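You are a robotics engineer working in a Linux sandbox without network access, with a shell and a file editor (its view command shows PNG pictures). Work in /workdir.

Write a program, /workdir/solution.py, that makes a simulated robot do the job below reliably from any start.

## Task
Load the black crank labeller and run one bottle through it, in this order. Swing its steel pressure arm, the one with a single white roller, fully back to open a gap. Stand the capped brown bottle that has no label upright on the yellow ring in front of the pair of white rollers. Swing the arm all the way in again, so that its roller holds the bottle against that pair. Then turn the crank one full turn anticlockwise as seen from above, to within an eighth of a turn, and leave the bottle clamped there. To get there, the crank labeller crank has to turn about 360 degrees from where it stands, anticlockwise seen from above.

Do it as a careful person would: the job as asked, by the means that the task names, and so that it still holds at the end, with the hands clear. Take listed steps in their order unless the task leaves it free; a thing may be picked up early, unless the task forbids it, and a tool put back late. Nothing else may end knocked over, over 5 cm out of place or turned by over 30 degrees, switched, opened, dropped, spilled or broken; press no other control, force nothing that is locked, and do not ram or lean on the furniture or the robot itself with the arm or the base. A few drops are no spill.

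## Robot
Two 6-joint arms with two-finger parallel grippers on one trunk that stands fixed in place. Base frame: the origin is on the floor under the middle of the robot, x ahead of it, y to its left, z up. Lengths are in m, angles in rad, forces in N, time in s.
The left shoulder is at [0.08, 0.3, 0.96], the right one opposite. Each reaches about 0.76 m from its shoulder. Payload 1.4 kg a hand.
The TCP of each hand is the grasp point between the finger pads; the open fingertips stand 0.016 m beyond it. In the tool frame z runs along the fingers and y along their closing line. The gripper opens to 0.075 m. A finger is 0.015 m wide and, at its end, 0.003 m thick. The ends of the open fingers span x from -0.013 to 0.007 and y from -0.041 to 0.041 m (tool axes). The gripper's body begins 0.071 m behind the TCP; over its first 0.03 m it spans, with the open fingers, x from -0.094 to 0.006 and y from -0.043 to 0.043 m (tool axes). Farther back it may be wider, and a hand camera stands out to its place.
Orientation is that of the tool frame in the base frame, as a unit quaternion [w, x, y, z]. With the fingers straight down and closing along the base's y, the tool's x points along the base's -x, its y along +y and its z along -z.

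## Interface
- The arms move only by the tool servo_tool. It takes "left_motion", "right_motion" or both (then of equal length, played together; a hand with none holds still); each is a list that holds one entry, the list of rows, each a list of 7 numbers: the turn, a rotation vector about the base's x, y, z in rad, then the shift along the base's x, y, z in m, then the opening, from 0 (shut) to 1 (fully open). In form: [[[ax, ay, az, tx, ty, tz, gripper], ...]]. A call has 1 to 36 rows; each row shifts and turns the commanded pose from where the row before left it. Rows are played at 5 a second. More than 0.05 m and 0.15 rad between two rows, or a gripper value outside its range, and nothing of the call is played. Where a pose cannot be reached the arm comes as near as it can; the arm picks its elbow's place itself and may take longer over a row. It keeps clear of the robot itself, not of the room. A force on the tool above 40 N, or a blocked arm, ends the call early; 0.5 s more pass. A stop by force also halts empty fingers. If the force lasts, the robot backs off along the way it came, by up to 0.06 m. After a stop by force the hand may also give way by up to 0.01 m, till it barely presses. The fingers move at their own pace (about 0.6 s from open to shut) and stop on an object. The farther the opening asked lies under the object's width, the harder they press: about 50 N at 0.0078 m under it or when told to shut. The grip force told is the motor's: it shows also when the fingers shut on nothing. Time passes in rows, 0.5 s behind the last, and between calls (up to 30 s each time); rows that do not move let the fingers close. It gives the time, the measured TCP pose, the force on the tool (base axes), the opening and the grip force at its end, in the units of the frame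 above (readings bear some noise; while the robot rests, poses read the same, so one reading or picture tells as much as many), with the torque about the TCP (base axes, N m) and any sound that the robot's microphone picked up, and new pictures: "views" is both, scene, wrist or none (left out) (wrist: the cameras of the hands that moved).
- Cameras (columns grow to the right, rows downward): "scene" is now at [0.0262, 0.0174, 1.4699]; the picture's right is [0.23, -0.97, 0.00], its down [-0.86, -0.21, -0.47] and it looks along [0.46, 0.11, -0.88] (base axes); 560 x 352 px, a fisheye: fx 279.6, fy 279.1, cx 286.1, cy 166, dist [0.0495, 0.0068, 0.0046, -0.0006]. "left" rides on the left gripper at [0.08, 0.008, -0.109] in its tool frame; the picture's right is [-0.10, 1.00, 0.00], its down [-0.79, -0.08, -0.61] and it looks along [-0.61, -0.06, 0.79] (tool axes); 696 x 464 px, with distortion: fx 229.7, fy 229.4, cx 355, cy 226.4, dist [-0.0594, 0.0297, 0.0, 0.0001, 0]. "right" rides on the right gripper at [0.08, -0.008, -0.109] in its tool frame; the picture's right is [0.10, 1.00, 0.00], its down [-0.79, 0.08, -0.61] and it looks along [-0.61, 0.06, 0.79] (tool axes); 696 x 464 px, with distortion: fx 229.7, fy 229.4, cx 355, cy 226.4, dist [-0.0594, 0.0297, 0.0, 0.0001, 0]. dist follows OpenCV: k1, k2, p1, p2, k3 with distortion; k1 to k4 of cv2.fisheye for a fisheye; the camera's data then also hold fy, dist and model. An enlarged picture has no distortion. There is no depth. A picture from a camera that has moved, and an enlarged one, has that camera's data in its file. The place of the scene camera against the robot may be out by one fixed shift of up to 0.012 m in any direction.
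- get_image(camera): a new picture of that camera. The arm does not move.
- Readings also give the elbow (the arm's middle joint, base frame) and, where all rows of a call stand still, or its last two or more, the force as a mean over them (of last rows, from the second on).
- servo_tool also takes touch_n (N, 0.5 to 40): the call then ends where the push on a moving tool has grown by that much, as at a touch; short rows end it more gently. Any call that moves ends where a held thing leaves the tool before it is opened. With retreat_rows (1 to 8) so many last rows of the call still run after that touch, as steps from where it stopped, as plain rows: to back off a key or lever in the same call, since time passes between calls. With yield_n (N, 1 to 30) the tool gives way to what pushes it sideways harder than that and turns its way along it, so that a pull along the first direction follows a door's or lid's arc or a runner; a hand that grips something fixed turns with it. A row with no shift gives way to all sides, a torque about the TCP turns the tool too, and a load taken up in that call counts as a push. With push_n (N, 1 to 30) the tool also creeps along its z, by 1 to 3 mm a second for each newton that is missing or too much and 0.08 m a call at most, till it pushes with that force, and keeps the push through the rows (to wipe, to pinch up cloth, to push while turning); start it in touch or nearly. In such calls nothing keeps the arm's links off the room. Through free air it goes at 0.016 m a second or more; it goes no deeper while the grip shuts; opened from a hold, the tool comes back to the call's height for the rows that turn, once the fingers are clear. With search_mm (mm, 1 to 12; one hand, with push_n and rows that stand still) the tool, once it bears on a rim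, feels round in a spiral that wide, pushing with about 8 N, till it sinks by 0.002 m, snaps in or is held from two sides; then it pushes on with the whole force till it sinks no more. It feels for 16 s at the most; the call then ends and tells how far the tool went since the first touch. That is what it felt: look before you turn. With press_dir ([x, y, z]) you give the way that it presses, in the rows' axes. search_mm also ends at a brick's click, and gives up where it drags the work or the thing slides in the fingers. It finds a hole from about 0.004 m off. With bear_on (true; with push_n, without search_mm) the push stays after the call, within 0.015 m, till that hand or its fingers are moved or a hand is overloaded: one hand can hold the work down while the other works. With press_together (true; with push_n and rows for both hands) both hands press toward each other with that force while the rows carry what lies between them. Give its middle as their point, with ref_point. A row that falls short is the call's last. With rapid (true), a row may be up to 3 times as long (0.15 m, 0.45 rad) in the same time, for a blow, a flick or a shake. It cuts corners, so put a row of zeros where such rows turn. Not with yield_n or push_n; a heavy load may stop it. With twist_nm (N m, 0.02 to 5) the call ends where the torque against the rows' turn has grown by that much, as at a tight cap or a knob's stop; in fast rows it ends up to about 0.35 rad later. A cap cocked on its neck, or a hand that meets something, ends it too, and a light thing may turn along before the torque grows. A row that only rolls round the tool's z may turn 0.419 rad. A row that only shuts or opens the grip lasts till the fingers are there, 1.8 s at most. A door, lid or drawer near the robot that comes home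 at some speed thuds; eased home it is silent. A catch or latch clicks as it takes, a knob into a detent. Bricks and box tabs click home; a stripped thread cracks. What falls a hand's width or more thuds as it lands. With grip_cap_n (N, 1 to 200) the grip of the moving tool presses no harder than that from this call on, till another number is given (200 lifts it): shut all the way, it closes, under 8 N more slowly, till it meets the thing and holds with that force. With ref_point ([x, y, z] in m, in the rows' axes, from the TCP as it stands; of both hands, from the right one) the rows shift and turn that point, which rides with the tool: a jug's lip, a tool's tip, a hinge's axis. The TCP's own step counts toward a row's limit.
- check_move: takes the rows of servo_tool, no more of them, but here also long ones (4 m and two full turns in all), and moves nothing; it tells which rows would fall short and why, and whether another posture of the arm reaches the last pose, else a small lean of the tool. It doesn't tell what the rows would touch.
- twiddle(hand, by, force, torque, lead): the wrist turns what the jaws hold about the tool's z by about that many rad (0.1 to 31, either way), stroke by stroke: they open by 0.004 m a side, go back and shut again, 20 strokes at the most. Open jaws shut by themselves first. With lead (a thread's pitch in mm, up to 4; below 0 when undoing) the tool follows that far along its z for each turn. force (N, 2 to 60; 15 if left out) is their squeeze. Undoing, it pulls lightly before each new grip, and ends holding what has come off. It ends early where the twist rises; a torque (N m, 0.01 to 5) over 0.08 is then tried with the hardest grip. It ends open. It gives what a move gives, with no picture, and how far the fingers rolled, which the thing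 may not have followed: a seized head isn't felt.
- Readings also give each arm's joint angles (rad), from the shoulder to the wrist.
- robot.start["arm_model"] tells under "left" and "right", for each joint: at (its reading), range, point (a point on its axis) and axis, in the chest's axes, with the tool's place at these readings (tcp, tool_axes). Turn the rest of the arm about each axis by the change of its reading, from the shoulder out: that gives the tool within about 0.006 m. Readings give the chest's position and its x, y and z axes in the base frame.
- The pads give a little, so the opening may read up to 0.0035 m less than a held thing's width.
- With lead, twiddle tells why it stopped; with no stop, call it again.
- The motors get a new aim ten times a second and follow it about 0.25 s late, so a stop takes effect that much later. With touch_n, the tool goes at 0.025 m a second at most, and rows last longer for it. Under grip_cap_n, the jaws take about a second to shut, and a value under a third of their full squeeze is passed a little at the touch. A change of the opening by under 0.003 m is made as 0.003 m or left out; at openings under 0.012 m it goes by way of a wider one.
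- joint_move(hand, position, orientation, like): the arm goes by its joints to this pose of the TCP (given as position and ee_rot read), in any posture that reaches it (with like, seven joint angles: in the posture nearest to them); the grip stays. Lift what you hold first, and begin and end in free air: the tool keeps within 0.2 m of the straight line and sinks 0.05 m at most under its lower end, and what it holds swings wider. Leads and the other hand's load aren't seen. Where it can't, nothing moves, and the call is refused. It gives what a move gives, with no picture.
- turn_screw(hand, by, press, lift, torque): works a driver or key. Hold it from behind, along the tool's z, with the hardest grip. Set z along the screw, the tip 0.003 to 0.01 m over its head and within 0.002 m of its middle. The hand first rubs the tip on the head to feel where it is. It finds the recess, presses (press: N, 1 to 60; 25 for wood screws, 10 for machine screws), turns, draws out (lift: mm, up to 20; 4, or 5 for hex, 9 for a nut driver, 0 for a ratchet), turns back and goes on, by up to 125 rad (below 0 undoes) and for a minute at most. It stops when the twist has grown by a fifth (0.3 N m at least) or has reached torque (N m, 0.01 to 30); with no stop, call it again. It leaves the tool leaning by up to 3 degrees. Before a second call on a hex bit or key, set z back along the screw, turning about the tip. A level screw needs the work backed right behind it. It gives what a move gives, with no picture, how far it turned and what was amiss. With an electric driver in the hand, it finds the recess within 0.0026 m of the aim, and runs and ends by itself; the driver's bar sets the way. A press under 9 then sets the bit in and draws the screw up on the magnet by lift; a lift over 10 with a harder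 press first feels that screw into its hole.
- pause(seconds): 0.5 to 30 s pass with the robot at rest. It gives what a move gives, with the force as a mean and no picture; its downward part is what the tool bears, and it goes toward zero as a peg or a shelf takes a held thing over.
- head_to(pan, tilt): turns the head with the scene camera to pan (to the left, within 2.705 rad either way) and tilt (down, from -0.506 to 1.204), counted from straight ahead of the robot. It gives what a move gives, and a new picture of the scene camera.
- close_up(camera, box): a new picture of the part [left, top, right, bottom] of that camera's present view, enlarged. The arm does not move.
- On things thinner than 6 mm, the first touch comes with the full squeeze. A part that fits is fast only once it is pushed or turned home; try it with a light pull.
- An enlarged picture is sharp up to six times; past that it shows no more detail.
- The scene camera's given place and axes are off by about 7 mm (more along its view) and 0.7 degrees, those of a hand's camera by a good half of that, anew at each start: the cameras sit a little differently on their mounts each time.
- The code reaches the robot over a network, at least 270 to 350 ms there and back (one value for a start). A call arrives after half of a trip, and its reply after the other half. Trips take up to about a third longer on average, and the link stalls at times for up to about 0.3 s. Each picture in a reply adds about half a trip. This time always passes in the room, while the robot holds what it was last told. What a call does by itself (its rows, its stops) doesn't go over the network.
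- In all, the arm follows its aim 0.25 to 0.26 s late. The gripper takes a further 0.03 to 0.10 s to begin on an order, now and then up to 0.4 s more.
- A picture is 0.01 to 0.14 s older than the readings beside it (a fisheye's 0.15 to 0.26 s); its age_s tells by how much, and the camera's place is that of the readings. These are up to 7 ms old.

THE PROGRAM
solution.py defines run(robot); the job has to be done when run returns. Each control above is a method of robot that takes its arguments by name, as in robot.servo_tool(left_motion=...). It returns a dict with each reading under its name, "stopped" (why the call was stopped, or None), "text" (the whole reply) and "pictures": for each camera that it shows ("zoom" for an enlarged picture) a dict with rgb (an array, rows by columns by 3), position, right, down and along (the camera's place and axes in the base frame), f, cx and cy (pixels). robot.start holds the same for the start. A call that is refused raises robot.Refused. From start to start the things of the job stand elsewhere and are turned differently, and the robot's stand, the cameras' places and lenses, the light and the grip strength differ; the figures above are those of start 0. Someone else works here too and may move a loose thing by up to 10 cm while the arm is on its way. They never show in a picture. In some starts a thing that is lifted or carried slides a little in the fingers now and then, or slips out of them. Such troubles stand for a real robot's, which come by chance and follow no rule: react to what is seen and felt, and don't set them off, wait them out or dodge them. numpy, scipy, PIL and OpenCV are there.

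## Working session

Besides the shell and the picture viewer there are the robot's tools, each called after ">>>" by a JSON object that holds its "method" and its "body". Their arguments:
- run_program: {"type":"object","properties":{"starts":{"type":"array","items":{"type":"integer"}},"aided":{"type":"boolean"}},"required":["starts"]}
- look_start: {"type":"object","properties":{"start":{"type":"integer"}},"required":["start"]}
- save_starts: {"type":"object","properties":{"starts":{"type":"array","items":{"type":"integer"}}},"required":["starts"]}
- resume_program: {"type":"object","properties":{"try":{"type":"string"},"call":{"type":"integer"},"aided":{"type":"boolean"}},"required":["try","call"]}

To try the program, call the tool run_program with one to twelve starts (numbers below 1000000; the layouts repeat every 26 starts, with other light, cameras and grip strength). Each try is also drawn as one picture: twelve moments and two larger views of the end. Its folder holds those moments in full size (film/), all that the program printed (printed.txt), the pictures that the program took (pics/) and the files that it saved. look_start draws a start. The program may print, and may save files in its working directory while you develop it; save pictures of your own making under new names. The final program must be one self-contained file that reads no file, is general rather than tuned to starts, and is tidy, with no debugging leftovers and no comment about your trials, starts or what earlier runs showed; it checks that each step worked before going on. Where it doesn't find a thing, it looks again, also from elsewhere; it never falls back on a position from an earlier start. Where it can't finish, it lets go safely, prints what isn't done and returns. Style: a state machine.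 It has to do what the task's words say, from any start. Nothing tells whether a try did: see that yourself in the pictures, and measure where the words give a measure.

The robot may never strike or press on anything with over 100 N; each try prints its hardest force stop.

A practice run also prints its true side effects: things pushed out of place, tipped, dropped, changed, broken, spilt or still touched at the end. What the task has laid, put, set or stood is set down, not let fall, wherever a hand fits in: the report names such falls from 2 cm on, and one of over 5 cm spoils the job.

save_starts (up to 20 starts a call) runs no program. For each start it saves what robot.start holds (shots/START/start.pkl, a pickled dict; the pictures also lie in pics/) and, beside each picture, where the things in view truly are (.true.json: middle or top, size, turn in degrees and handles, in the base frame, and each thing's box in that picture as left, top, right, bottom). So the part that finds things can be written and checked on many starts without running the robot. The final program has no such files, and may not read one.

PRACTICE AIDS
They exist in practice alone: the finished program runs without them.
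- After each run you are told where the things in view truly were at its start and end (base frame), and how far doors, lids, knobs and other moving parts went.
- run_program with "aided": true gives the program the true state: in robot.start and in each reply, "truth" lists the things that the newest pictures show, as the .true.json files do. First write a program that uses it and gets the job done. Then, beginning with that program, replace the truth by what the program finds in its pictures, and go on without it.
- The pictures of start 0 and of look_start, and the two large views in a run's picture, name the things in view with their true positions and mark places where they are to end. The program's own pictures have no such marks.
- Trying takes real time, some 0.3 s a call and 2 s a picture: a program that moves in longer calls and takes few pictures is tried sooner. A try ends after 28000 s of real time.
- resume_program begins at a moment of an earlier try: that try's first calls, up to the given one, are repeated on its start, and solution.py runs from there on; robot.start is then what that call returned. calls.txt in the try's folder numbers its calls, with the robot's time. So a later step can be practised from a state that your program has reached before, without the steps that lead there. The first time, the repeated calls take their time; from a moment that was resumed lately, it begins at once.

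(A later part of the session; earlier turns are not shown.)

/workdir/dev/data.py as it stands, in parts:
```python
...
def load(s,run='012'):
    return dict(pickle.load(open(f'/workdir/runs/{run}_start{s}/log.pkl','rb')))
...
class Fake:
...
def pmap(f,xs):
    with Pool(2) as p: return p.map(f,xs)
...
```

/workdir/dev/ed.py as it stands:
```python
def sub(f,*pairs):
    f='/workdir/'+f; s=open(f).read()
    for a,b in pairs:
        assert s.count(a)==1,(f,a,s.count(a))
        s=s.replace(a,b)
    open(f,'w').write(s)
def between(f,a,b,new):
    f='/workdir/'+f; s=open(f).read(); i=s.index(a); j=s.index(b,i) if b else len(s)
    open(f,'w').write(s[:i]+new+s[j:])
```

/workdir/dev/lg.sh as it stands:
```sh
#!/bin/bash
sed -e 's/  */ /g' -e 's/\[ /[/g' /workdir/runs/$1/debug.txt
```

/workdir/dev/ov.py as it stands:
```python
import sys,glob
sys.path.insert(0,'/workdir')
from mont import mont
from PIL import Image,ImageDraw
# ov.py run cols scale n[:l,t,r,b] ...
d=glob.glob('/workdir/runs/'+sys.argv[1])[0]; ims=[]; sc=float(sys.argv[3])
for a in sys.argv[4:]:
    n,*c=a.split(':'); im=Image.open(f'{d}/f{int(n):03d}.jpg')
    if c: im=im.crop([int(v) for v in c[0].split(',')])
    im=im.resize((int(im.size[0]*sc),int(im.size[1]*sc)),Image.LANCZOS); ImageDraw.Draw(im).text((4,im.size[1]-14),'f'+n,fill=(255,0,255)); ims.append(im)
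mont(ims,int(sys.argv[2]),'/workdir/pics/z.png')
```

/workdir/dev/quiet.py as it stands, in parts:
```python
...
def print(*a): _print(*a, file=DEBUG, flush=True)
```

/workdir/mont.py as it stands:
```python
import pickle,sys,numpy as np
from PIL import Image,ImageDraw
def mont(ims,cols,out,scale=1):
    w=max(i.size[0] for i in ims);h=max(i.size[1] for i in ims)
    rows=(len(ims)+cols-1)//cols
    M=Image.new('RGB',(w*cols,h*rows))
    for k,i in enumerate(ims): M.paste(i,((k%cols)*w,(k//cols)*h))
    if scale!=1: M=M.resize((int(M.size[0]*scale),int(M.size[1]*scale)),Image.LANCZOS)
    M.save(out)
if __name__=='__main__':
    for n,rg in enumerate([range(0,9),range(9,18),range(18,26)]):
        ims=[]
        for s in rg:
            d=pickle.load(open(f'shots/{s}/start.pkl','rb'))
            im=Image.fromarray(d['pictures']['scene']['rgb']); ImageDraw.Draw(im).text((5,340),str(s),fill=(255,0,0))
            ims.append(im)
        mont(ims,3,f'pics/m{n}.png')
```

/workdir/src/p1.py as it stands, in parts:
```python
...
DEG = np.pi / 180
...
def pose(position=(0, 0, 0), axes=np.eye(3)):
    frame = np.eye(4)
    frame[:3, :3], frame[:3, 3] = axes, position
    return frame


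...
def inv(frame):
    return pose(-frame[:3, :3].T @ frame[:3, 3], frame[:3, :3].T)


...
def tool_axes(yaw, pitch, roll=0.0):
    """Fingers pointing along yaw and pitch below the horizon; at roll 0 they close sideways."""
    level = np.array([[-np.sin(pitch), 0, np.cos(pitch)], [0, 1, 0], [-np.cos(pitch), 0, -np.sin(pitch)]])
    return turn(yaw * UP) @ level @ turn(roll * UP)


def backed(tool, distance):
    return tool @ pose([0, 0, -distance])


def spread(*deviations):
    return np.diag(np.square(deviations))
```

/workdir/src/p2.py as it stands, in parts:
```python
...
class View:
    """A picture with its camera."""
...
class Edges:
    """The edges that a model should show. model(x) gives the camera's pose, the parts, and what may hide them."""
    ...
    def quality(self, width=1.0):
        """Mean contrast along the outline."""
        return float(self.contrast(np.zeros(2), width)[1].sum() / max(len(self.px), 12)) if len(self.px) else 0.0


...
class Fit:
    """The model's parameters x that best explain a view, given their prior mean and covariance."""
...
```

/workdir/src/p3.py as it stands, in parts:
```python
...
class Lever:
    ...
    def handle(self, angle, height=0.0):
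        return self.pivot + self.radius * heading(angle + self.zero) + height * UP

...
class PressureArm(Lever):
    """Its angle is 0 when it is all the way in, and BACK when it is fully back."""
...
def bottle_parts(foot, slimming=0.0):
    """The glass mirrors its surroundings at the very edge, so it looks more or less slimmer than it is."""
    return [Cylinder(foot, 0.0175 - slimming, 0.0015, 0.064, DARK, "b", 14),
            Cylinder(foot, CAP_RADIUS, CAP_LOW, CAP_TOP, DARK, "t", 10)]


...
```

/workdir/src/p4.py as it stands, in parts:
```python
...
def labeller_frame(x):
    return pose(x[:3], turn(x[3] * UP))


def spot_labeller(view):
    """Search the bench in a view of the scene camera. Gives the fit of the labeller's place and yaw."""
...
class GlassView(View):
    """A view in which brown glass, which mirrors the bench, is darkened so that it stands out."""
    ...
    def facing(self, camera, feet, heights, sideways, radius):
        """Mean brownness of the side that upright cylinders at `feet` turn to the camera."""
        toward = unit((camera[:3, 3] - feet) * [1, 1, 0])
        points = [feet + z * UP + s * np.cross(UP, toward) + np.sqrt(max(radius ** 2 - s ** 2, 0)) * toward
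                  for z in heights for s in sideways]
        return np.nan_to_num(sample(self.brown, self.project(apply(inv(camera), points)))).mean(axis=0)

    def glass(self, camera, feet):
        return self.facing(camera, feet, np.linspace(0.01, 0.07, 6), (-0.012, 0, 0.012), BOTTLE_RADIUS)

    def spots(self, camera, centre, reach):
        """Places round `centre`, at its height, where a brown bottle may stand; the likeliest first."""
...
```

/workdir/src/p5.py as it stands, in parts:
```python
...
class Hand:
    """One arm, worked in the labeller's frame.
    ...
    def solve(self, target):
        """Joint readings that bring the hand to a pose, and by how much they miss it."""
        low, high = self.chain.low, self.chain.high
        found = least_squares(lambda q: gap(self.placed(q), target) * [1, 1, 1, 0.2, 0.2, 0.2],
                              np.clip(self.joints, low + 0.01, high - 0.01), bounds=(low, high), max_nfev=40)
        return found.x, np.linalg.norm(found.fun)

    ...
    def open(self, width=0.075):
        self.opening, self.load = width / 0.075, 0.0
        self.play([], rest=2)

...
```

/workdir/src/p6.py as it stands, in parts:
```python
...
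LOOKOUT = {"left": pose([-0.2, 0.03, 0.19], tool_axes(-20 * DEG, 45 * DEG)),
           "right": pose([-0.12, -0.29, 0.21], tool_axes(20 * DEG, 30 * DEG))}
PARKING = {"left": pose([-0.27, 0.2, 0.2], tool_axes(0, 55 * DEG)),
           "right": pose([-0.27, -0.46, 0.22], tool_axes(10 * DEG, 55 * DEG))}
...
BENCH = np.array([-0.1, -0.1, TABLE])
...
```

```bash
cd /workdir; dev/lg.sh 015_start4 | sed -n '1,/STATE inspect_crank/p' | grep -E 'STATE|SOUND|HITCH|STANDING|HELD|pitch|FAIL' | sed -e 's/TRUE arm [-0-9.]* crank [-0-9.]*/T/' | cut -c1-170; dev/lg.sh 015_start20 | grep -B6 -A3 HITCH | cut -c1-500
```

```text
STATE find_labeller t 0
STATE inspect t 2
 f0 STANDING None no spot T bottle [-235. -297. -30.] tilt 0
STATE open_arm t 8
 SOUND ['heard: click']
STATE inspect t 37
 f0 STANDING None no spot T bottle [-235. -297. -30.] tilt 0
STATE find_bottle t 42
 f6 STANDING [-232.1 269.2 -31.7] q 0.72 brown 0.82 slim -0.2 T bottle [-235. -297. -30.] tilt 0
STATE pick t 44
 pitch 34
 f7 STANDING [-221.2 268.7 -38.8] q 0.50 brown 0.79 slim 0.3 T bottle [-235. -297. -30.] tilt 0
 f8 STANDING [-223.7 266.4 -33.6] q 0.50 brown 0.86 slim 0.5 T bottle [-235. -297. -30.] tilt 0
 f9 STANDING [-226.3 271. -32.9] q 0.47 brown 0.84 slim 0.5 T bottle [-235. -297. -30.] tilt 0
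 f10 HELD slid 10.0 step 0.21 brown 0.86 tcp [1. -2. 98.6] foot [-226.3 271.1 -42.9] tilt [0. -0.] T bottle [-235. -297. -30.] tilt 0
STATE carry t 64
 f11 HELD slid 1.0 step 0.22 brown 0.74 tcp [1. -2. 99.6] foot [-223.7 272.1 -4.4] tilt [-0.8 -0.3] T bottle [-235. -297. -30.] tilt 0
 f12 HELD slid 13.0 step 0.56 brown 0.97 tcp [1. -2. 112.6] foot [-115.3 -107.4 -15.6] tilt [-0.7 -0.2] T bottle [-235. -297. -30.] tilt 0
 f13 REG l FAIL q 0.28 n 197 step [0.4 1.7 -2.5] [0.4 0.2 0. 0. ] T bottle [-235. -297. -30.] tilt 0
 f14 HELD slid -0.5 step 0.29 brown 0.92 tcp [1. -2. 112.1] foot [-5.7 -1.1 63.5] tilt [-1.7 0.8] T bottle [-235. -297. -30.] tilt 0
STATE set_down t 79
 f16 HELD slid -0.0 step 0.25 brown 0.97 tcp [1. -2. 112.1] foot [-3.7 -0.7 20.2] tilt [-0.2 0.3] T bottle [-235. -297. -30.] tilt 0
STATE inspect t 103
 f20 STANDING None q 0.28 brown 0.50 slim 0.4 T bottle [-235. -297. -30.] tilt 0
STATE find_bottle t 108
 f21 STANDING [-234.3 -298.9 -29.8] q 0.66 brown 0.63 slim -0.1 T bottle [-235. -297. -30.] tilt 0
STATE pick t 110
 pitch 34
 f22 STANDING [-236.1 -298. -25.3] q 0.61 brown 0.58 slim -0.4 T bottle [-235. -297. -30.] tilt 0
 f23 STANDING [-235.4 -300.6 -26. ] q 0.66 brown 0.75 slim -0.4 T bottle [-235. -297. -30.] tilt 0
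 f24 STANDING [-236.4 -299.1 -24.1] q 0.66 brown 0.75 slim -0.5 T bottle [-235. -297. -30.] tilt 0
 f25 HELD slid -1.0 step 0.86 brown 0.78 tcp [0.5 0.2 86.5] foot [-236.4 -299.1 -23.1] tilt [-0. 0.] T bottle [-236. -298. -29.] tilt 0
STATE carry t 136
 f26 HELD slid -0.0 step 0.82 brown 0.84 tcp [0.5 0.2 86.5] foot [-238. -298.2 -7.6] tilt [0.3 -0.2] T bottle [-237. -297. -15.] tilt 1
 f27 HELD slid -0.0 step 0.97 brown 0.87 tcp [0.5 0.2 86.5] foot [-118.7 -111.3 -13.5] tilt [0.9 -0.6] T bottle [-120. -112. -17.] tilt 1
 f28 REG l FAIL q 0.26 n 193 step [-0.8 -1.2 -2.8] [0.1 0.3 -0.3 0. ] T bottle [-120. -112. -17.] tilt 1
 f29 HELD slid -0.0 step 0.95 brown 0.89 tcp [0.5 0.2 86.5] foot [-11.9 -3. 60.1] tilt [-0.3 0. ] T bottle [-13. -4. 58.] tilt 1
STATE set_down t 149
 f31 HELD slid -0.5 step 0.94 brown 0.81 tcp [0.5 0.2 86. ] foot [-1.4 -2.2 25.6] tilt [-1.6 1.2] T bottle [-3. -2. 25.] tilt 2
STATE inspect t 166
 f35 STANDING [-28.3 17.3 0.2] q 0.64 brown 0.90 slim -0.8 T bottle [-27. 17. -0.] tilt 0
STATE find_bottle t 170
STATE pick t 170
 pitch 34
 f36 STANDING [-17.7 14.2 -2.6] q 0.41 brown 0.94 slim -0.1 T bottle [-27. 17. -0.] tilt 0
 f37 STANDING [-24.9 13.6 -0.6] q 0.61 brown 0.96 slim -0.1 T bottle [-27. 17. -0.] tilt 0
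 f38 STANDING [-26.7 15. 1. ] q 0.57 brown 0.93 slim -0.1 T bottle [-27. 17. -0.] tilt 0
 f39 HELD slid -1.0 step 0.84 brown 0.92 tcp [2.3 -0.6 88.5] foot [-26.7 15. 2. ] tilt [-0. 0.] T bottle [-27. 17. 1.] tilt 0
STATE carry t 188
 f40 HELD slid 0.5 step 0.87 brown 0.91 tcp [2.3 -0.6 89. ] foot [-8.4 0.8 23.9] tilt [-0.8 0.3] T bottle [-9. 3. 23.] tilt 1
STATE set_down t 191
 f42 HELD slid -0.5 step 0.87 brown 0.91 tcp [2.3 -0.6 88.5] foot [-6.2 0.4 24.1] tilt [-0.4 0.1] T bottle [-7. 0. 24.] tilt 1
STATE inspect t 210
 f46 STANDING [-1.5 -2. -0.1] q 0.73 brown 0.98 slim -0.1 T bottle [-2. -2. -0.] tilt 0
STATE close_arm t 214
STATE inspect t 245
 f50 STANDING [-1.5 1.2 0. ] q 0.64 brown 0.52 slim -0.0 T bottle [4. 0. 1.] tilt 0
STATE inspect_crank t 254
 l t 116 at [-154.4 37.8 72.5] lag [-43.5 -35.1 -16.8] F [-8.8 -5.2 1.9] w 19.4 elb 1.44
 l t 118 at [-124.9 58.3 73. ] lag [-30.3 -24. -22.5] F [-5.9 -0.7 -4.1] w 19.4 elb 1.44
 l t 120 at [-90.2 71.6 72.6] lag [-28. -13.4 -24. ] F [-9.1 -0.3 -5. ] w 19.4 elb 1.35
 l t 122 at [-53.2 76.1 72.7] lag [-20.7 -6.2 -19.5] F [-9.7 -1.2 -4.8] w 19.4 elb 1.13
 l t 123 at [-53.9 74.9 71.7] lag [-0.2 -0.1 -0.3] F [-7.3 0.7 -4.3] w 19.4 elb 0.98
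 drove to 1.3
 HITCH the left hand stopped: out of reach at [-54.4 74. 71.9] w 0.0751 time_s: 125.5|left_width: 0.0751|left_finger_force: 0.1|left hand out of reach, approached as far as the arm can: row 1 (row 1: the arm can't take that pose from this posture; short by 0.0 m and 0.052 rad)|right_width: 0.0751|right_finger_force: 0.1
STATE recover t 126
 l t 127 at [-54.4 74. 71.9] lag [0. 0. 0.] F [-0.3 -0.3 -0.7] w 75.1 elb 0.98
 l t 129 at [-84.9 88.4 163.4] lag [0.2 -0.6 2.2] F [-5.8 0.4 -4. ] w 75.1 elb 0.53
```

View /workdir/runs/015_start4/film.png

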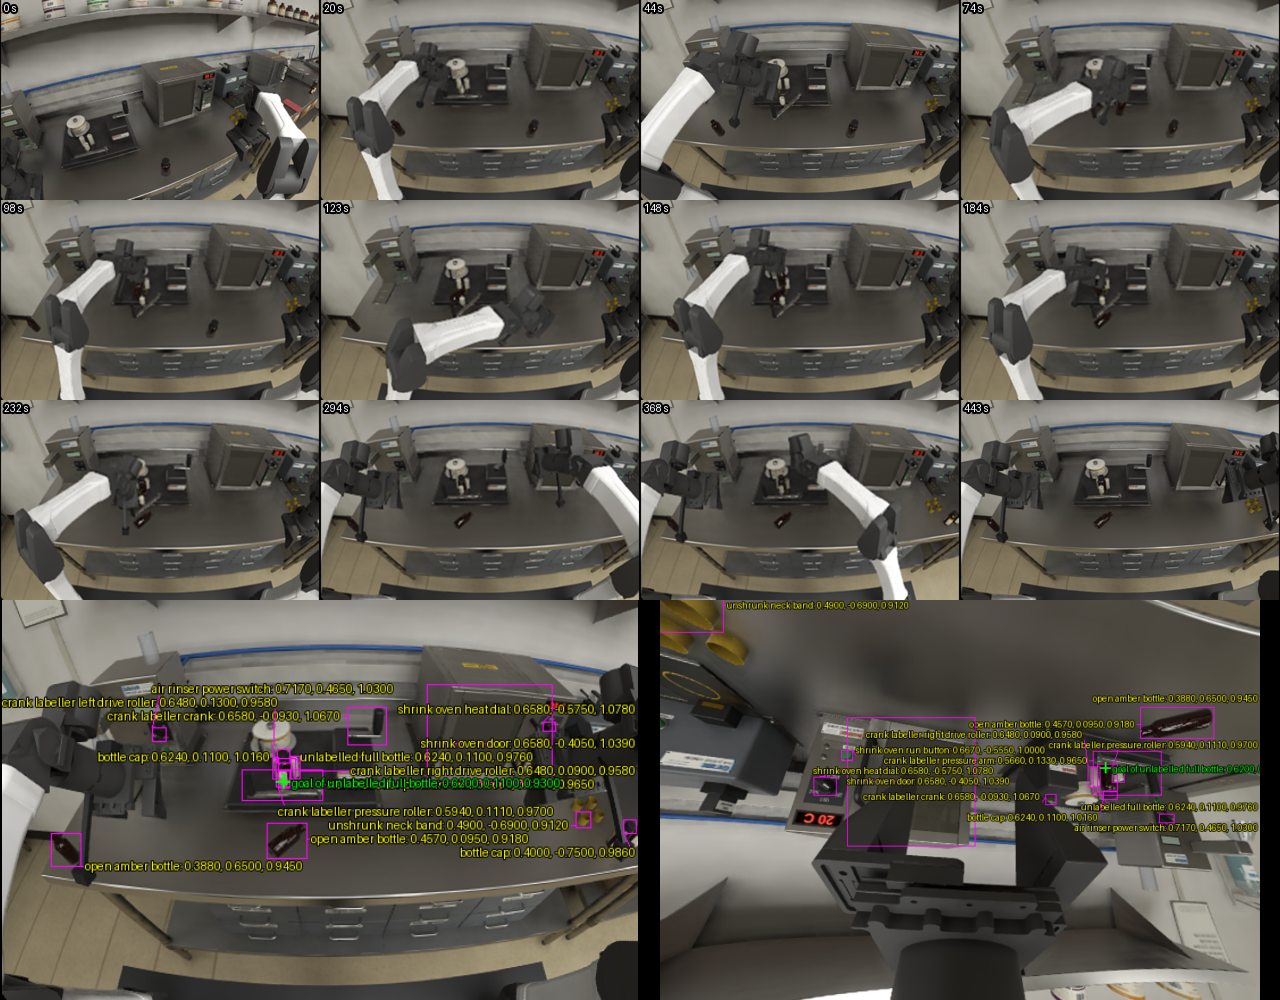

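```bash
cd /workdir && export OMP_NUM_THREADS=1 OPENBLAS_NUM_THREADS=1; ls runs/015_start4/pics | head -24 | tr '\n' ' '; cat runs/015_start4/pics/$(ls runs/015_start4/pics | grep scene.json | head -1) | head -c 600; python dev/ov.py 015_start4 3 2 6:60,150,290,352 7:230,230,460,464 8:230,230,460,464 10:230,200,460,434 23:230,230,460,464 25:230,200,460,434
```

```text
000_left.json 000_left.png 000_right.json 000_right.png 000_scene.json 000_scene.png 001_scene.json 001_scene.png 003_left.json 003_left.png 006_left.json 006_left.png 026_left.json 026_left.png 027_scene.json 027_scene.png 029_left.json 029_left.png 033_left.json 033_left.png 037_left.json 037_left.png 042_left.json 042_left.png {"position": [0.0517, -0.0427, 1.5178], "right": [-0.4006, -0.9162, 0.0], "down": [-0.4854, 0.2122, -0.8481], "along": [0.7771, -0.3398, -0.5298], "f": 279.6, "cx": 286.1, "cy": 166.0, "fy": 279.1, "dist": [0.0495, 0.0068, 0.0046, -0.0006], "model": "fisheye", "age_s": 0.191}
```

View /workdir/pics/z.png

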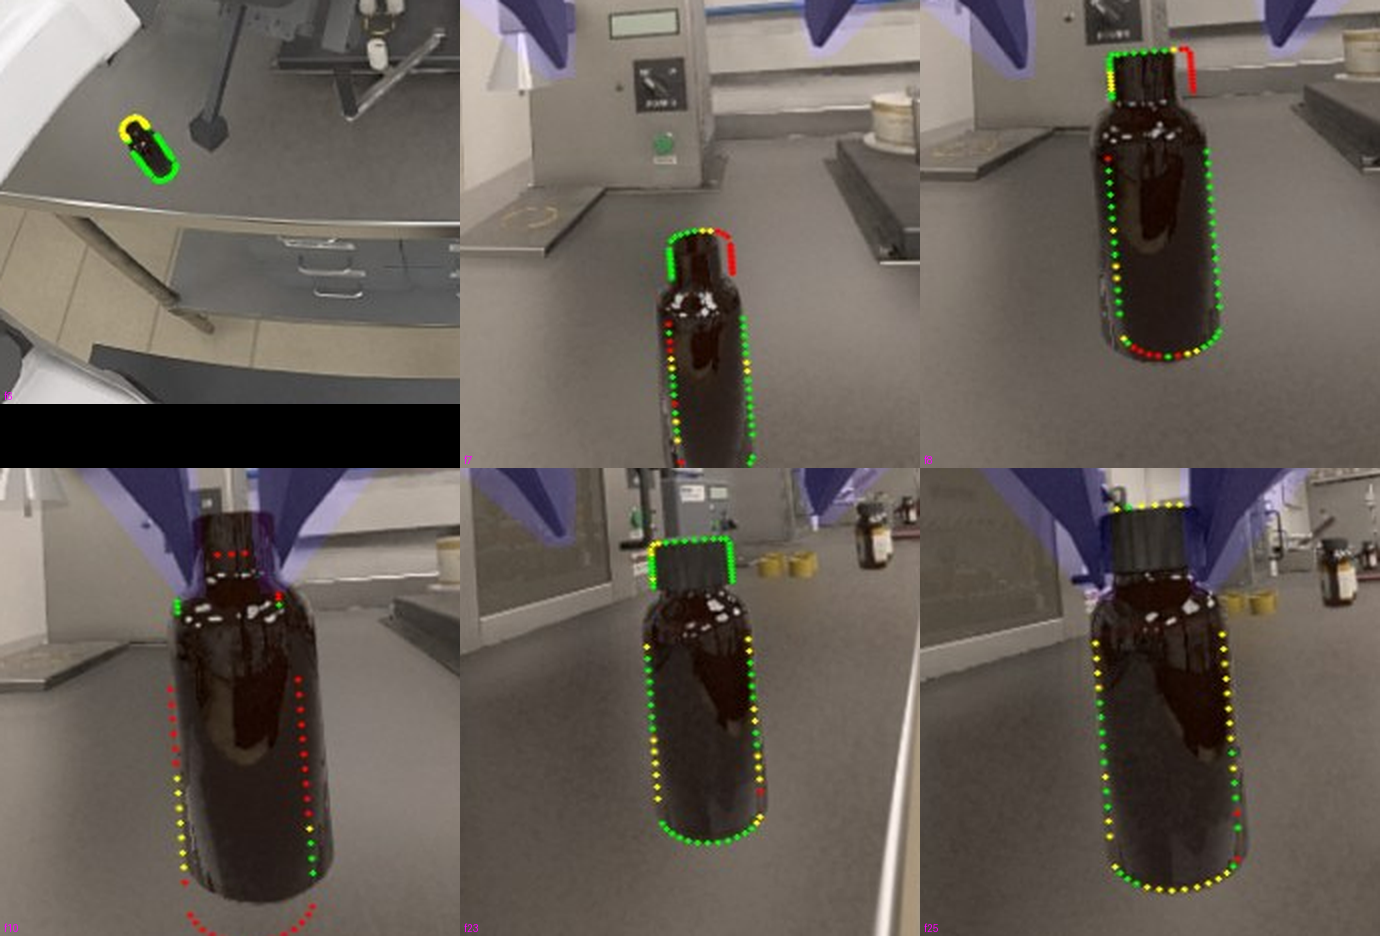

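```bash
cd /workdir/dev && export OMP_NUM_THREADS=1 OPENBLAS_NUM_THREADS=1; cat >> data.py <<'EOF'
import json
def lpic(f):
    d=json.load(open(f[:-4]+'.json')); d['rgb']=np.array(Image.open(f).convert('RGB')); return d
EOF
cat > t8.py <<'EOF'
from data import *
def one(d):
    fs=sorted(glob.glob(d+'/pics/*_scene.png'))[1:]
    M=labeller_frame(spot_labeller(View(lpic(fs[0]))).x); out=[]
    for f in fs[1:2]:
        v=GlassView(View(lpic(f))); cam=inv(M)@v.pose; c=BENCH
        for foot in v.spots(cam,c,.7)[:4]:
            for doubt in (0.015, 0.006):
                fit = Fit(v, lambda x:(cam,bottle_parts(pose(x[:3]),x[3]),[]), [*foot[:2], c[2], 0], spread(doubt, doubt, .004, 0.0007), 1000); foot=fit.x[:3]
            cap = Edges(v, lambda x: (cam, bottle_parts(pose(x))[1:], []), foot)
            if v.glass(cam,foot)>.25: out.append(f"{foot[1]:5.2f} {foot[0]:5.2f} {f[14:26]} q {fit.quality:.2f} capq {cap.quality():.2f} glass {v.glass(cam,foot):.2f} "+' '.join('%.2f'%v.facing(cam,foot,h,(-.005,0,.005),r) for h,r in (((.084,),.014),((.09,),.014),((.094,),.014),((.094,),.007),((.094,),0),((.088,.093),.01))))
    return out
print('\n'.join(sorted(sum(pmap(one,glob.glob('/workdir/runs/01[45]_*')),[]))))
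EOF
python t8.py; for s in 2 3 5 7 20; do echo == $s; ./lg.sh 015_start$s | grep -E 'SOUND|HELD|FAIL|STANDING' | sed -e 's/TRUE arm [-0-9.]* crank [-0-9.]*/T/' | grep -v 'None no spot' | cut -c1-150; done | grep -vE 'heard: click' | head -70
```

```text
 0.25 -0.22 014_start1/p q 0.64 capq 0.48 glass 0.79 1.00 1.00 0.99 0.98 0.88 0.99
 0.27 -0.20 015_start5/p q 0.69 capq 0.72 glass 0.80 1.00 1.00 1.00 1.00 1.00 1.00
 0.27 -0.20 015_start7/p q 0.69 capq 0.64 glass 0.79 1.00 0.99 0.85 0.93 0.97 0.89
 0.27 -0.23 015_start2/p q 0.75 capq 0.70 glass 0.77 1.00 1.00 1.00 1.00 1.00 1.00
 0.27 -0.23 015_start20/ q 0.71 capq 0.63 glass 0.72 1.00 1.00 0.99 1.00 0.98 0.99
 0.27 -0.23 015_start4/p q 0.72 capq 0.65 glass 0.82 1.00 1.00 1.00 1.00 1.00 1.00
 0.27 -0.24 015_start3/p q 0.74 capq 0.66 glass 0.85 1.00 1.00 1.00 1.00 1.00 1.00
-0.11  0.04 015_start7/p q 0.23 capq 0.14 glass 0.27 0.07 0.02 0.02 0.03 0.03 0.02
-0.27 -0.23 015_start20/ q 0.64 capq 0.66 glass 0.51 0.28 0.12 0.05 0.01 0.06 0.03
-0.28 -0.20 014_start1/p q 0.61 capq 0.62 glass 0.61 0.34 0.12 0.03 0.01 0.07 0.02
-0.28 -0.22 015_start2/p q 0.64 capq 0.68 glass 0.61 0.46 0.09 0.01 0.00 0.00 0.00
-0.28 -0.22 015_start5/p q 0.64 capq 0.68 glass 0.60 0.34 0.06 0.01 0.03 0.02 0.01
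-0.28 -0.24 015_start3/p q 0.60 capq 0.62 glass 0.49 0.25 0.17 0.07 0.04 0.07 0.04
-0.29 -0.21 015_start7/p q 0.66 capq 0.65 glass 0.63 0.31 0.03 0.00 0.00 0.02 0.00
-0.30 -0.23 015_start4/p q 0.65 capq 0.67 glass 0.62 0.38 0.08 0.01 0.02 0.01 0.01
== 2
 f6 STANDING [-218.1 -283.8 -29.2] q 0.64 brown 0.61 slim -0.2 T bottle [-220. -284. -30.] tilt 0
 f7 STANDING [-219.2 -286.6 -25.8] q 0.59 brown 0.77 slim -0.4 T bottle [-220. -284. -30.] tilt 0
 f8 STANDING [-217.4 -289.9 -26.8] q 0.61 brown 0.89 slim -0.6 T bottle [-220. -284. -30.] tilt 0
 f9 STANDING [-219.3 -286.7 -23.4] q 0.60 brown 0.82 slim -0.4 T bottle [-220. -284. -30.] tilt 0
 f10 HELD slid -0.5 step 0.83 brown 0.82 tcp [-0.4 -0.1 85.5] foot [-219.3 -286.7 -22.9] tilt [0. -0.] T bottle [-220. -284. -29.] tilt 0
 f11 HELD slid -0.5 step 0.86 brown 0.84 tcp [-0.4 -0.1 85. ] foot [-219.8 -284.9 -6.6] tilt [0.4 -0.4] T bottle [-221. -283. -14.] tilt 1
 f12 HELD slid -0.0 step 0.89 brown 0.85 tcp [-0.4 -0.1 85. ] foot [-114.6 -110.8 -12.7] tilt [0.4 -0.6] T bottle [-118. -112. -17.] tilt 1
 f13 REG l FAIL q 0.30 n 194 step [-2.4 -0.7 -3.9] [0.2 0.4 -0.1 0. ] T bottle [-118. -112. -17.] tilt 1
 f14 HELD slid -0.0 step 0.89 brown 0.98 tcp [-0.4 -0.1 85. ] foot [-7. -0.3 54.6] tilt [-0.3 0.1] T bottle [-8. -1. 51.] tilt 1
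 f16 HELD slid -0.0 step 0.91 brown 0.95 tcp [-0.4 -0.1 85. ] foot [-5.3 -0.2 21.1] tilt [0.8 -0.2] T bottle [-6. -1. 20.] tilt 0
 f20 STANDING [-1.5 -0.8 0. ] q 0.75 brown 1.00 slim -0.2 T bottle [-1. -1. -0.] tilt 0
 f24 STANDING [-1.1 1.2 0.2] q 0.62 brown 0.53 slim -0.1 T bottle [4. 0. -0.] tilt 0
 f44 STANDING [1.6 0.5 0.2] q 0.69 brown 0.55 slim -0.2 T bottle [4. 0. 1.] tilt 0
== 3
 f6 STANDING [-240.4 -281.2 -31.1] q 0.60 brown 0.49 slim 0.3 T bottle [-239. -280. -30.] tilt 0
 f7 STANDING [-239.8 -281.1 -27.9] q 0.59 brown 0.58 slim -0.1 T bottle [-239. -280. -30.] tilt 0
 f8 STANDING [-238.8 -280.9 -26. ] q 0.59 brown 0.78 slim -0.3 T bottle [-239. -280. -30.] tilt 0
 f9 STANDING [-239.3 -281.7 -25.6] q 0.61 brown 0.75 slim -0.4 T bottle [-239. -280. -30.] tilt 0
 f10 HELD slid -0.5 step 0.77 brown 0.74 tcp [-0.4 0.3 88.5] foot [-239.2 -281.7 -25.1] tilt [-0. -0.] T bottle [-239. -280. -29.] tilt 0
 f11 HELD slid -0.0 step 0.76 brown 0.74 tcp [-0.4 0.3 88.5] foot [-241.5 -280.3 -8.9] tilt [0.6 -0.6] T bottle [-240. -279. -14.] tilt 1
 f12 HELD slid -0.0 step 0.85 brown 0.83 tcp [-0.4 0.3 88.5] foot [-117.2 -108.4 -12.6] tilt [0.5 -0.5] T bottle [-119. -107. -16.] tilt 1
 f13 REG l FAIL q 0.28 n 191 step [-0.7 1. -3.5] [0.2 0.4 0. 0. ] T bottle [-119. -107. -16.] tilt 1
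 f14 HELD slid 0.5 step 0.84 brown 0.89 tcp [-0.4 0.3 89. ] foot [-7.1 2.9 52.4] tilt [-0.4 -0.2] T bottle [-8. 6. 49.] tilt 0
 f16 HELD slid -0.0 step 0.84 brown 0.82 tcp [-0.4 0.3 89. ] foot [-6. 2.7 20.2] tilt [0.6 -0.1] T bottle [-6. 4. 21.] tilt 0
 f20 STANDING [-1. 2.8 -0. ] q 0.69 brown 0.86 slim -0.7 T bottle [-2. 3. -0.] tilt 0
 f24 STANDING [-0.8 1.4 0.1] q 0.61 brown 0.41 slim -0.1 T bottle [4. 0. 1.] tilt 0
 f47 STANDING [-0.9 1.2 0.1] q 0.61 brown 0.43 slim -0.1 T bottle [4. 0. 1.] tilt 0
== 5
 f6 STANDING [-218.4 -278.6 -29.7] q 0.64 brown 0.60 slim 0.1 T bottle [-220. -278. -30.] tilt 0
 f7 STANDING [-222.4 -281.8 -27.9] q 0.56 brown 0.68 slim -0.3 T bottle [-220. -278. -30.] tilt 0
 f8 STANDING [-224.5 -280.4 -25.9] q 0.61 brown 0.83 slim -0.3 T bottle [-220. -278. -30.] tilt 0
 f9 STANDING [-224.2 -280.4 -26.3] q 0.59 brown 0.84 slim -0.2 T bottle [-220. -278. -30.] tilt 0
 f10 HELD slid -1.0 step 0.77 brown 0.82 tcp [0.2 0.7 88.8] foot [-224.2 -280.4 -25.3] tilt [-0. -0.] T bottle [-220. -278. -29.] tilt 0
 f11 HELD slid 0.5 step 0.74 brown 0.75 tcp [0.2 0.7 89.3] foot [-223.7 -279.7 -7.1] tilt [0.1 -0.2] T bottle [-220. -278. -12.] tilt 0
 f12 HELD slid -0.0 step 0.86 brown 0.76 tcp [0.2 0.7 89.3] foot [-115.6 -110. -13.9] tilt [0.4 -0.6] T bottle [-114. -110. -16.] tilt 1
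 f13 REG l FAIL q 0.29 n 194 step [1.8 -0.1 -2.4] [0.2 0.3 -0.1 0. ] T bottle [-114. -110. -16.] tilt 1
 f14 HELD slid -0.5 step 0.76 brown 0.88 tcp [0.2 0.7 88.8] foot [-5. -0.3 54.7] tilt [-0.9 -0. ] T bottle [-6. 1. 53.] tilt 1
 f16 HELD slid 0.5 step 0.84 brown 0.87 tcp [0.2 0.7 89.3] foot [-5.1 -0.1 21.5] tilt [0.6 -0.2] T bottle [-5. 0. 21.] tilt 1
 f20 STANDING [-0.9 -0.2 0. ] q 0.72 brown 0.90 slim -0.3 T bottle [0. -1. -0.] tilt 0
 f24 STANDING [0.3 1. 0.2] q 0.66 brown 0.45 slim -0.1 T bottle [4. 0. 1.] tilt 0
 f44 STANDING [-1.7 1.4 0.1] q 0.63 brown 0.42 slim 0.0 T bottle [4. 0. 1.] tilt 0
== 7
 f6 STANDING [-206.1 -293.8 -30.9] q 0.66 brown 0.63 slim 0.2 T bottle [-206. -293. -30.] tilt 0
 f7 STANDING [-202.4 -295.9 -24.4] q 0.58 brown 0.69 slim -0.3 T bottle [-206. -293. -30.] tilt 0
 f8 STANDING [-200.7 -294.2 -22.4] q 0.61 brown 0.80 slim -0.3 T bottle [-206. -293. -30.] tilt 0
 f9 STANDING [-200.5 -294.4 -21.6] q 0.55 brown 0.80 slim -0.3 T bottle [-206. -293. -30.] tilt 0
 f10 HELD slid -0.5 step 0.78 brown 0.81 tcp [2.3 -0.8 89.3] foot [-200.5 -294.4 -21.1] tilt [0. 0.] T bottle [-206. -294. -29.] tilt 1
 f11 HELD slid -0.0 step 0.80 brown 0.83 tcp [2.3 -0.8 89.3] foot [-201.1 -294. -2.5] tilt [0.1 0.1] T bottle [-206. -294. -11.] tilt 1
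 f12 HELD slid -0.0 step 0.87 brown 0.82 tcp [2.3 -0.8 89.3] foot [-115.7 -113.7 -13.5] tilt [0.6 -0.3] T bottle [-120. -115. -18.] tilt 1
 f14 HELD slid -0.0 step 0.83 brown 0.92 tcp [2.3 -0.8 89.3] foot [-6.9 -0.1 54.2] tilt [-0.3 0.1] T bottle [-7. -1. 55.] tilt 1
 f16 HELD slid -0.0 step 0.77 brown 0.86 tcp [2.3 -0.8 89.3] foot [-6. -0. 19.] tilt [1.2 -0.2] T bottle [-6. -1. 19.] tilt 1
 f20 STANDING [-1.5 -1. 0.2] q 0.75 brown 0.96 slim -0.1 T bottle [1. -2. -0.] tilt 0
 f24 STANDING [-1. 1.1 0.3] q 0.67 brown 0.47 slim -0.2 T bottle [4. 0. -0.] tilt 0
 f44 STANDING [-1.7 1.2 0.1] q 0.64 brown 0.48 slim -0.2 T bottle [4. 0. -0.] tilt 0
== 20
 f6 STANDING [-227.5 -267.3 -30.1] q 0.64 brown 0.51 slim -0.1 T bottle [-229. -267. -30.] tilt 0
 f7 STANDING [-232.8 -270. -26.6] q 0.56 brown 0.70 slim -0.4 T bottle [-229. -267. -30.] tilt 0
 f8 STANDING [-234.7 -269.1 -25.4] q 0.55 brown 0.82 slim -0.4 T bottle [-229. -267. -30.] tilt 0
 f9 STANDING [-234.8 -269.2 -24.7] q 0.58 brown 0.80 slim -0.5 T bottle [-229. -267. -30.] tilt 0
 f10 HELD slid -0.5 step 0.74 brown 0.78 tcp [1.5 0.2 90.5] foot [-234.8 -269.2 -24.2] tilt [0. -0.] T bottle [-229. -267. -29.] tilt 0
 f11 HELD slid -0.5 step 0.82 brown 0.73 tcp [1.5 0.2 90. ] foot [-234.9 -268.7 -5.8] tilt [0.2 -0.2] T bottle [-229. -267. -12.] tilt 0
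 f12 HELD slid 0.5 step 0.87 brown 0.85 tcp [1.5 0.2 90.5] foot [-116.4 -111.2 -12.8] tilt [0.4 -0.7] T bottle [-114. -110. -16.] tilt 1
 f13 REG l FAIL q 0.28 n 194 step [2.1 0.6 -3.5] [0.3 0.3 0. 0. ] T bottle [-114. -110. -16.] tilt 1
 f14 HELD slid -0.0 step 0.78 brown 0.95 tcp [1.5 0.2 90.5] foot [-7.9 -0.3 54.2] tilt [-0.8 0.1] T bottle [-8. 3. 52.] tilt 1
 f16 HELD slid -0.0 step 0.81 brown 0.89 tcp [1.5 0.2 90.5] foot [-5.1 0.5 25.2] tilt [0.3 -0.3] T bottle [-5. 2. 25.] tilt 0
 f20 STANDING [-0. -0.1 -0.1] q 0.74 brown 0.93 slim -0.5 T bottle [-2. 0. -0.] tilt 0
 f24 STANDING [-0. 1.1 0. ] q 0.64 brown 0.51 slim -0.1 T bottle [4. 0. 1.] tilt 0
 f47 STANDING [1. 0.9 0.1] q 0.68 brown 0.50 slim -0.2 T bottle [4. 0. 1.] tilt 0
```

```bash
cd /workdir/dev && export OMP_NUM_THREADS=1 OPENBLAS_NUM_THREADS=1; ./lg.sh 015_start20 | sed -n '/STATE close_arm/,/STATE recover/p' | cut -c1-110 | head -12; ./lg.sh 015_start20 | grep -m1 REG | cut -c1-100; cat > t9.py <<'EOF'
from data import *
st=pickle.load(open('../shots/20/start.pkl','rb')); h=Hand(Fake(st),'left',pose([.62,.11,.93])); arm=PressureArm()
print(h.chain.low,h.chain.high,h.joints)
for a in (0,25,50):
    T=pose(arm.handle(a*DEG,.072),tool_axes((a-30)*DEG,55*DEG)); print(a,h.solve(T)[0],h.solve(backed(T,.07))[0])
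print(h.solve(LOOKOUT['left'])[0],h.solve(PARKING['left'])[0])
EOF
python t9.py; for s in 2 3 4 5 7 20; do ./lg.sh 015_start$s | grep -E 'REG r .*angle|pitch|drove' | sed -n '/REG r/,$p' | awk -v s=$s 'BEGIN{printf "%s: ",s} /REG/{for(i=1;i<=NF;i++){if($i=="angle")a=$(i+1); if($i=="crank")t=$(i+1); if($i=="step")z=$(i+3)}; printf "%+.0f(z%.0f) ", a-t, z+0} /pitch/{printf "p%s ",$2} /drove/{printf "| "} END{print ""}'; done
```

```text
STATE close_arm t 98
 l t 102 at [-210.4 4.2 130.6] lag [-0.5 -0.5 1.3] F [-1.8 2.2 -1.9] w 75.1 elb 1.23
 f21 REG l OK q 0.53 n 238 step [0. -0.1 -0.1] [0. -0. 0.1 -0.1] angle 49.7 TRUE arm 50.0 crank -90.0 bottle [
 l t 105 at [-172.4 16.8 77.1] lag [-0.4 -1.6 5.1] F [-0.2 -0.5 1.7] w 75.1 elb 1.40
 l t 106 at [-172. 17.7 73.8] lag [-0.2 -1.7 4.9] F [0. -0.4 0.4] w 75.1 elb 1.41
 l t 108 at [-172.7 19.5 72.6] lag [-0.9 0.1 3.7] F [-0.5 -0.1 0.9] w 19.4 elb 1.41
 drive 50 -> 3
 l t 110 at [-167.8 24.5 72.2] lag [-17.2 -15.8 -2.4] F [-1.3 -6.9 4.9] w 19.4 elb 1.43
 l t 112 at [-165.6 27. 72.1] lag [-28.7 -24.9 -6.2] F [-3.9 -7.7 3.7] w 19.4 elb 1.44
 l t 114 at [-161.3 31.4 72.4] lag [-36.7 -31.2 -11.2] F [-8.6 -6.6 1.5] w 19.4 elb 1.44
 l t 116 at [-154.4 37.8 72.5] lag [-43.5 -35.1 -16.8] F [-8.8 -5.2 1.9] w 19.4 elb 1.44
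 l t 118 at [-124.9 58.3 73. ] lag [-30.3 -24. -22.5] F [-5.9 -0.7 -4.1] w 19.4 elb 1.44
 f1 REG l OK q 0.48 n 264 step [-3.3 11.5 -8.1] [1. 0. -1.3 0. ] TRUE arm 0.0 crank -90.0 bottle [-2
[-2.583 -1.536  0.3   -1.536  0.035 -2.059] [3.019 2.059 3.054 1.536 3.107 2.059] [ 0.003  0.084  1.525  1.529  1.571 -0.005]
0 [ 0.184  0.649  0.943  0.966  1.379 -0.282] [ 0.153  0.537  0.884  1.142  1.362 -0.308]
25 [0.315 0.347 1.4   0.796 1.701 0.187] [0.34  0.224 1.327 0.994 1.715 0.208]
50 [0.526 0.315 1.417 0.987 2.027 0.775] [0.612 0.271 1.238 1.251 2.06  0.864]
[0.438 0.01  1.405 0.942 1.633 0.063] [-0.043 -0.177  1.436  1.272  1.546 -0.036]
2: -1(z0) p8 -1(z-0) | +0(z-0) p5 +0(z-1) | +1(z0) p8 -0(z-3) | +2(z0) p17 +1(z-0) | -0(z0) p20 +0(z-1) | -0(z0) 
3: -2(z0) p11 -2(z1) | +0(z-0) p5 -1(z-1) | +1(z0) p11 +1(z-1) | +3(z0) p17 +0(z-0) | +0(z0) p20 +0(z-0) | +0(z-0) p20 -0(z-0) | +0(z0) 
4: -0(z0) p14 +0(z-2) | -0(z0) p5 -0(z-2) | +0(z0) p11 +0(z-1) | +7(z0) p20 +1(z-0) | +1(z0) p20 +0(z-0) | +0(z0) 
5: -1(z0) p8 -2(z-0) | +1(z0) p5 -1(z-2) | +0(z0) p5 -0(z-1) | +5(z0) p17 +1(z0) | +1(z0) p20 +0(z0) | +0(z0) 
7: -2(z0) p5 +0(z-1) | +1(z-0) p5 -0(z-1) | +1(z0) p5 -1(z-2) | +4(z-0) p14 +2(z0) | +0(z0) p20 +0(z1) | -0(z-0) 
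20: -1(z-0) p17 -1(z2) | -0(z0) p5 -0(z2) | -0(z0) p17 -0(z-2) | -0(z0) p20 +0(z-0) | +0(z0) p20 +0(z-0) | +0(z-0) p20 +0(z-0) | +0(z0) 
```

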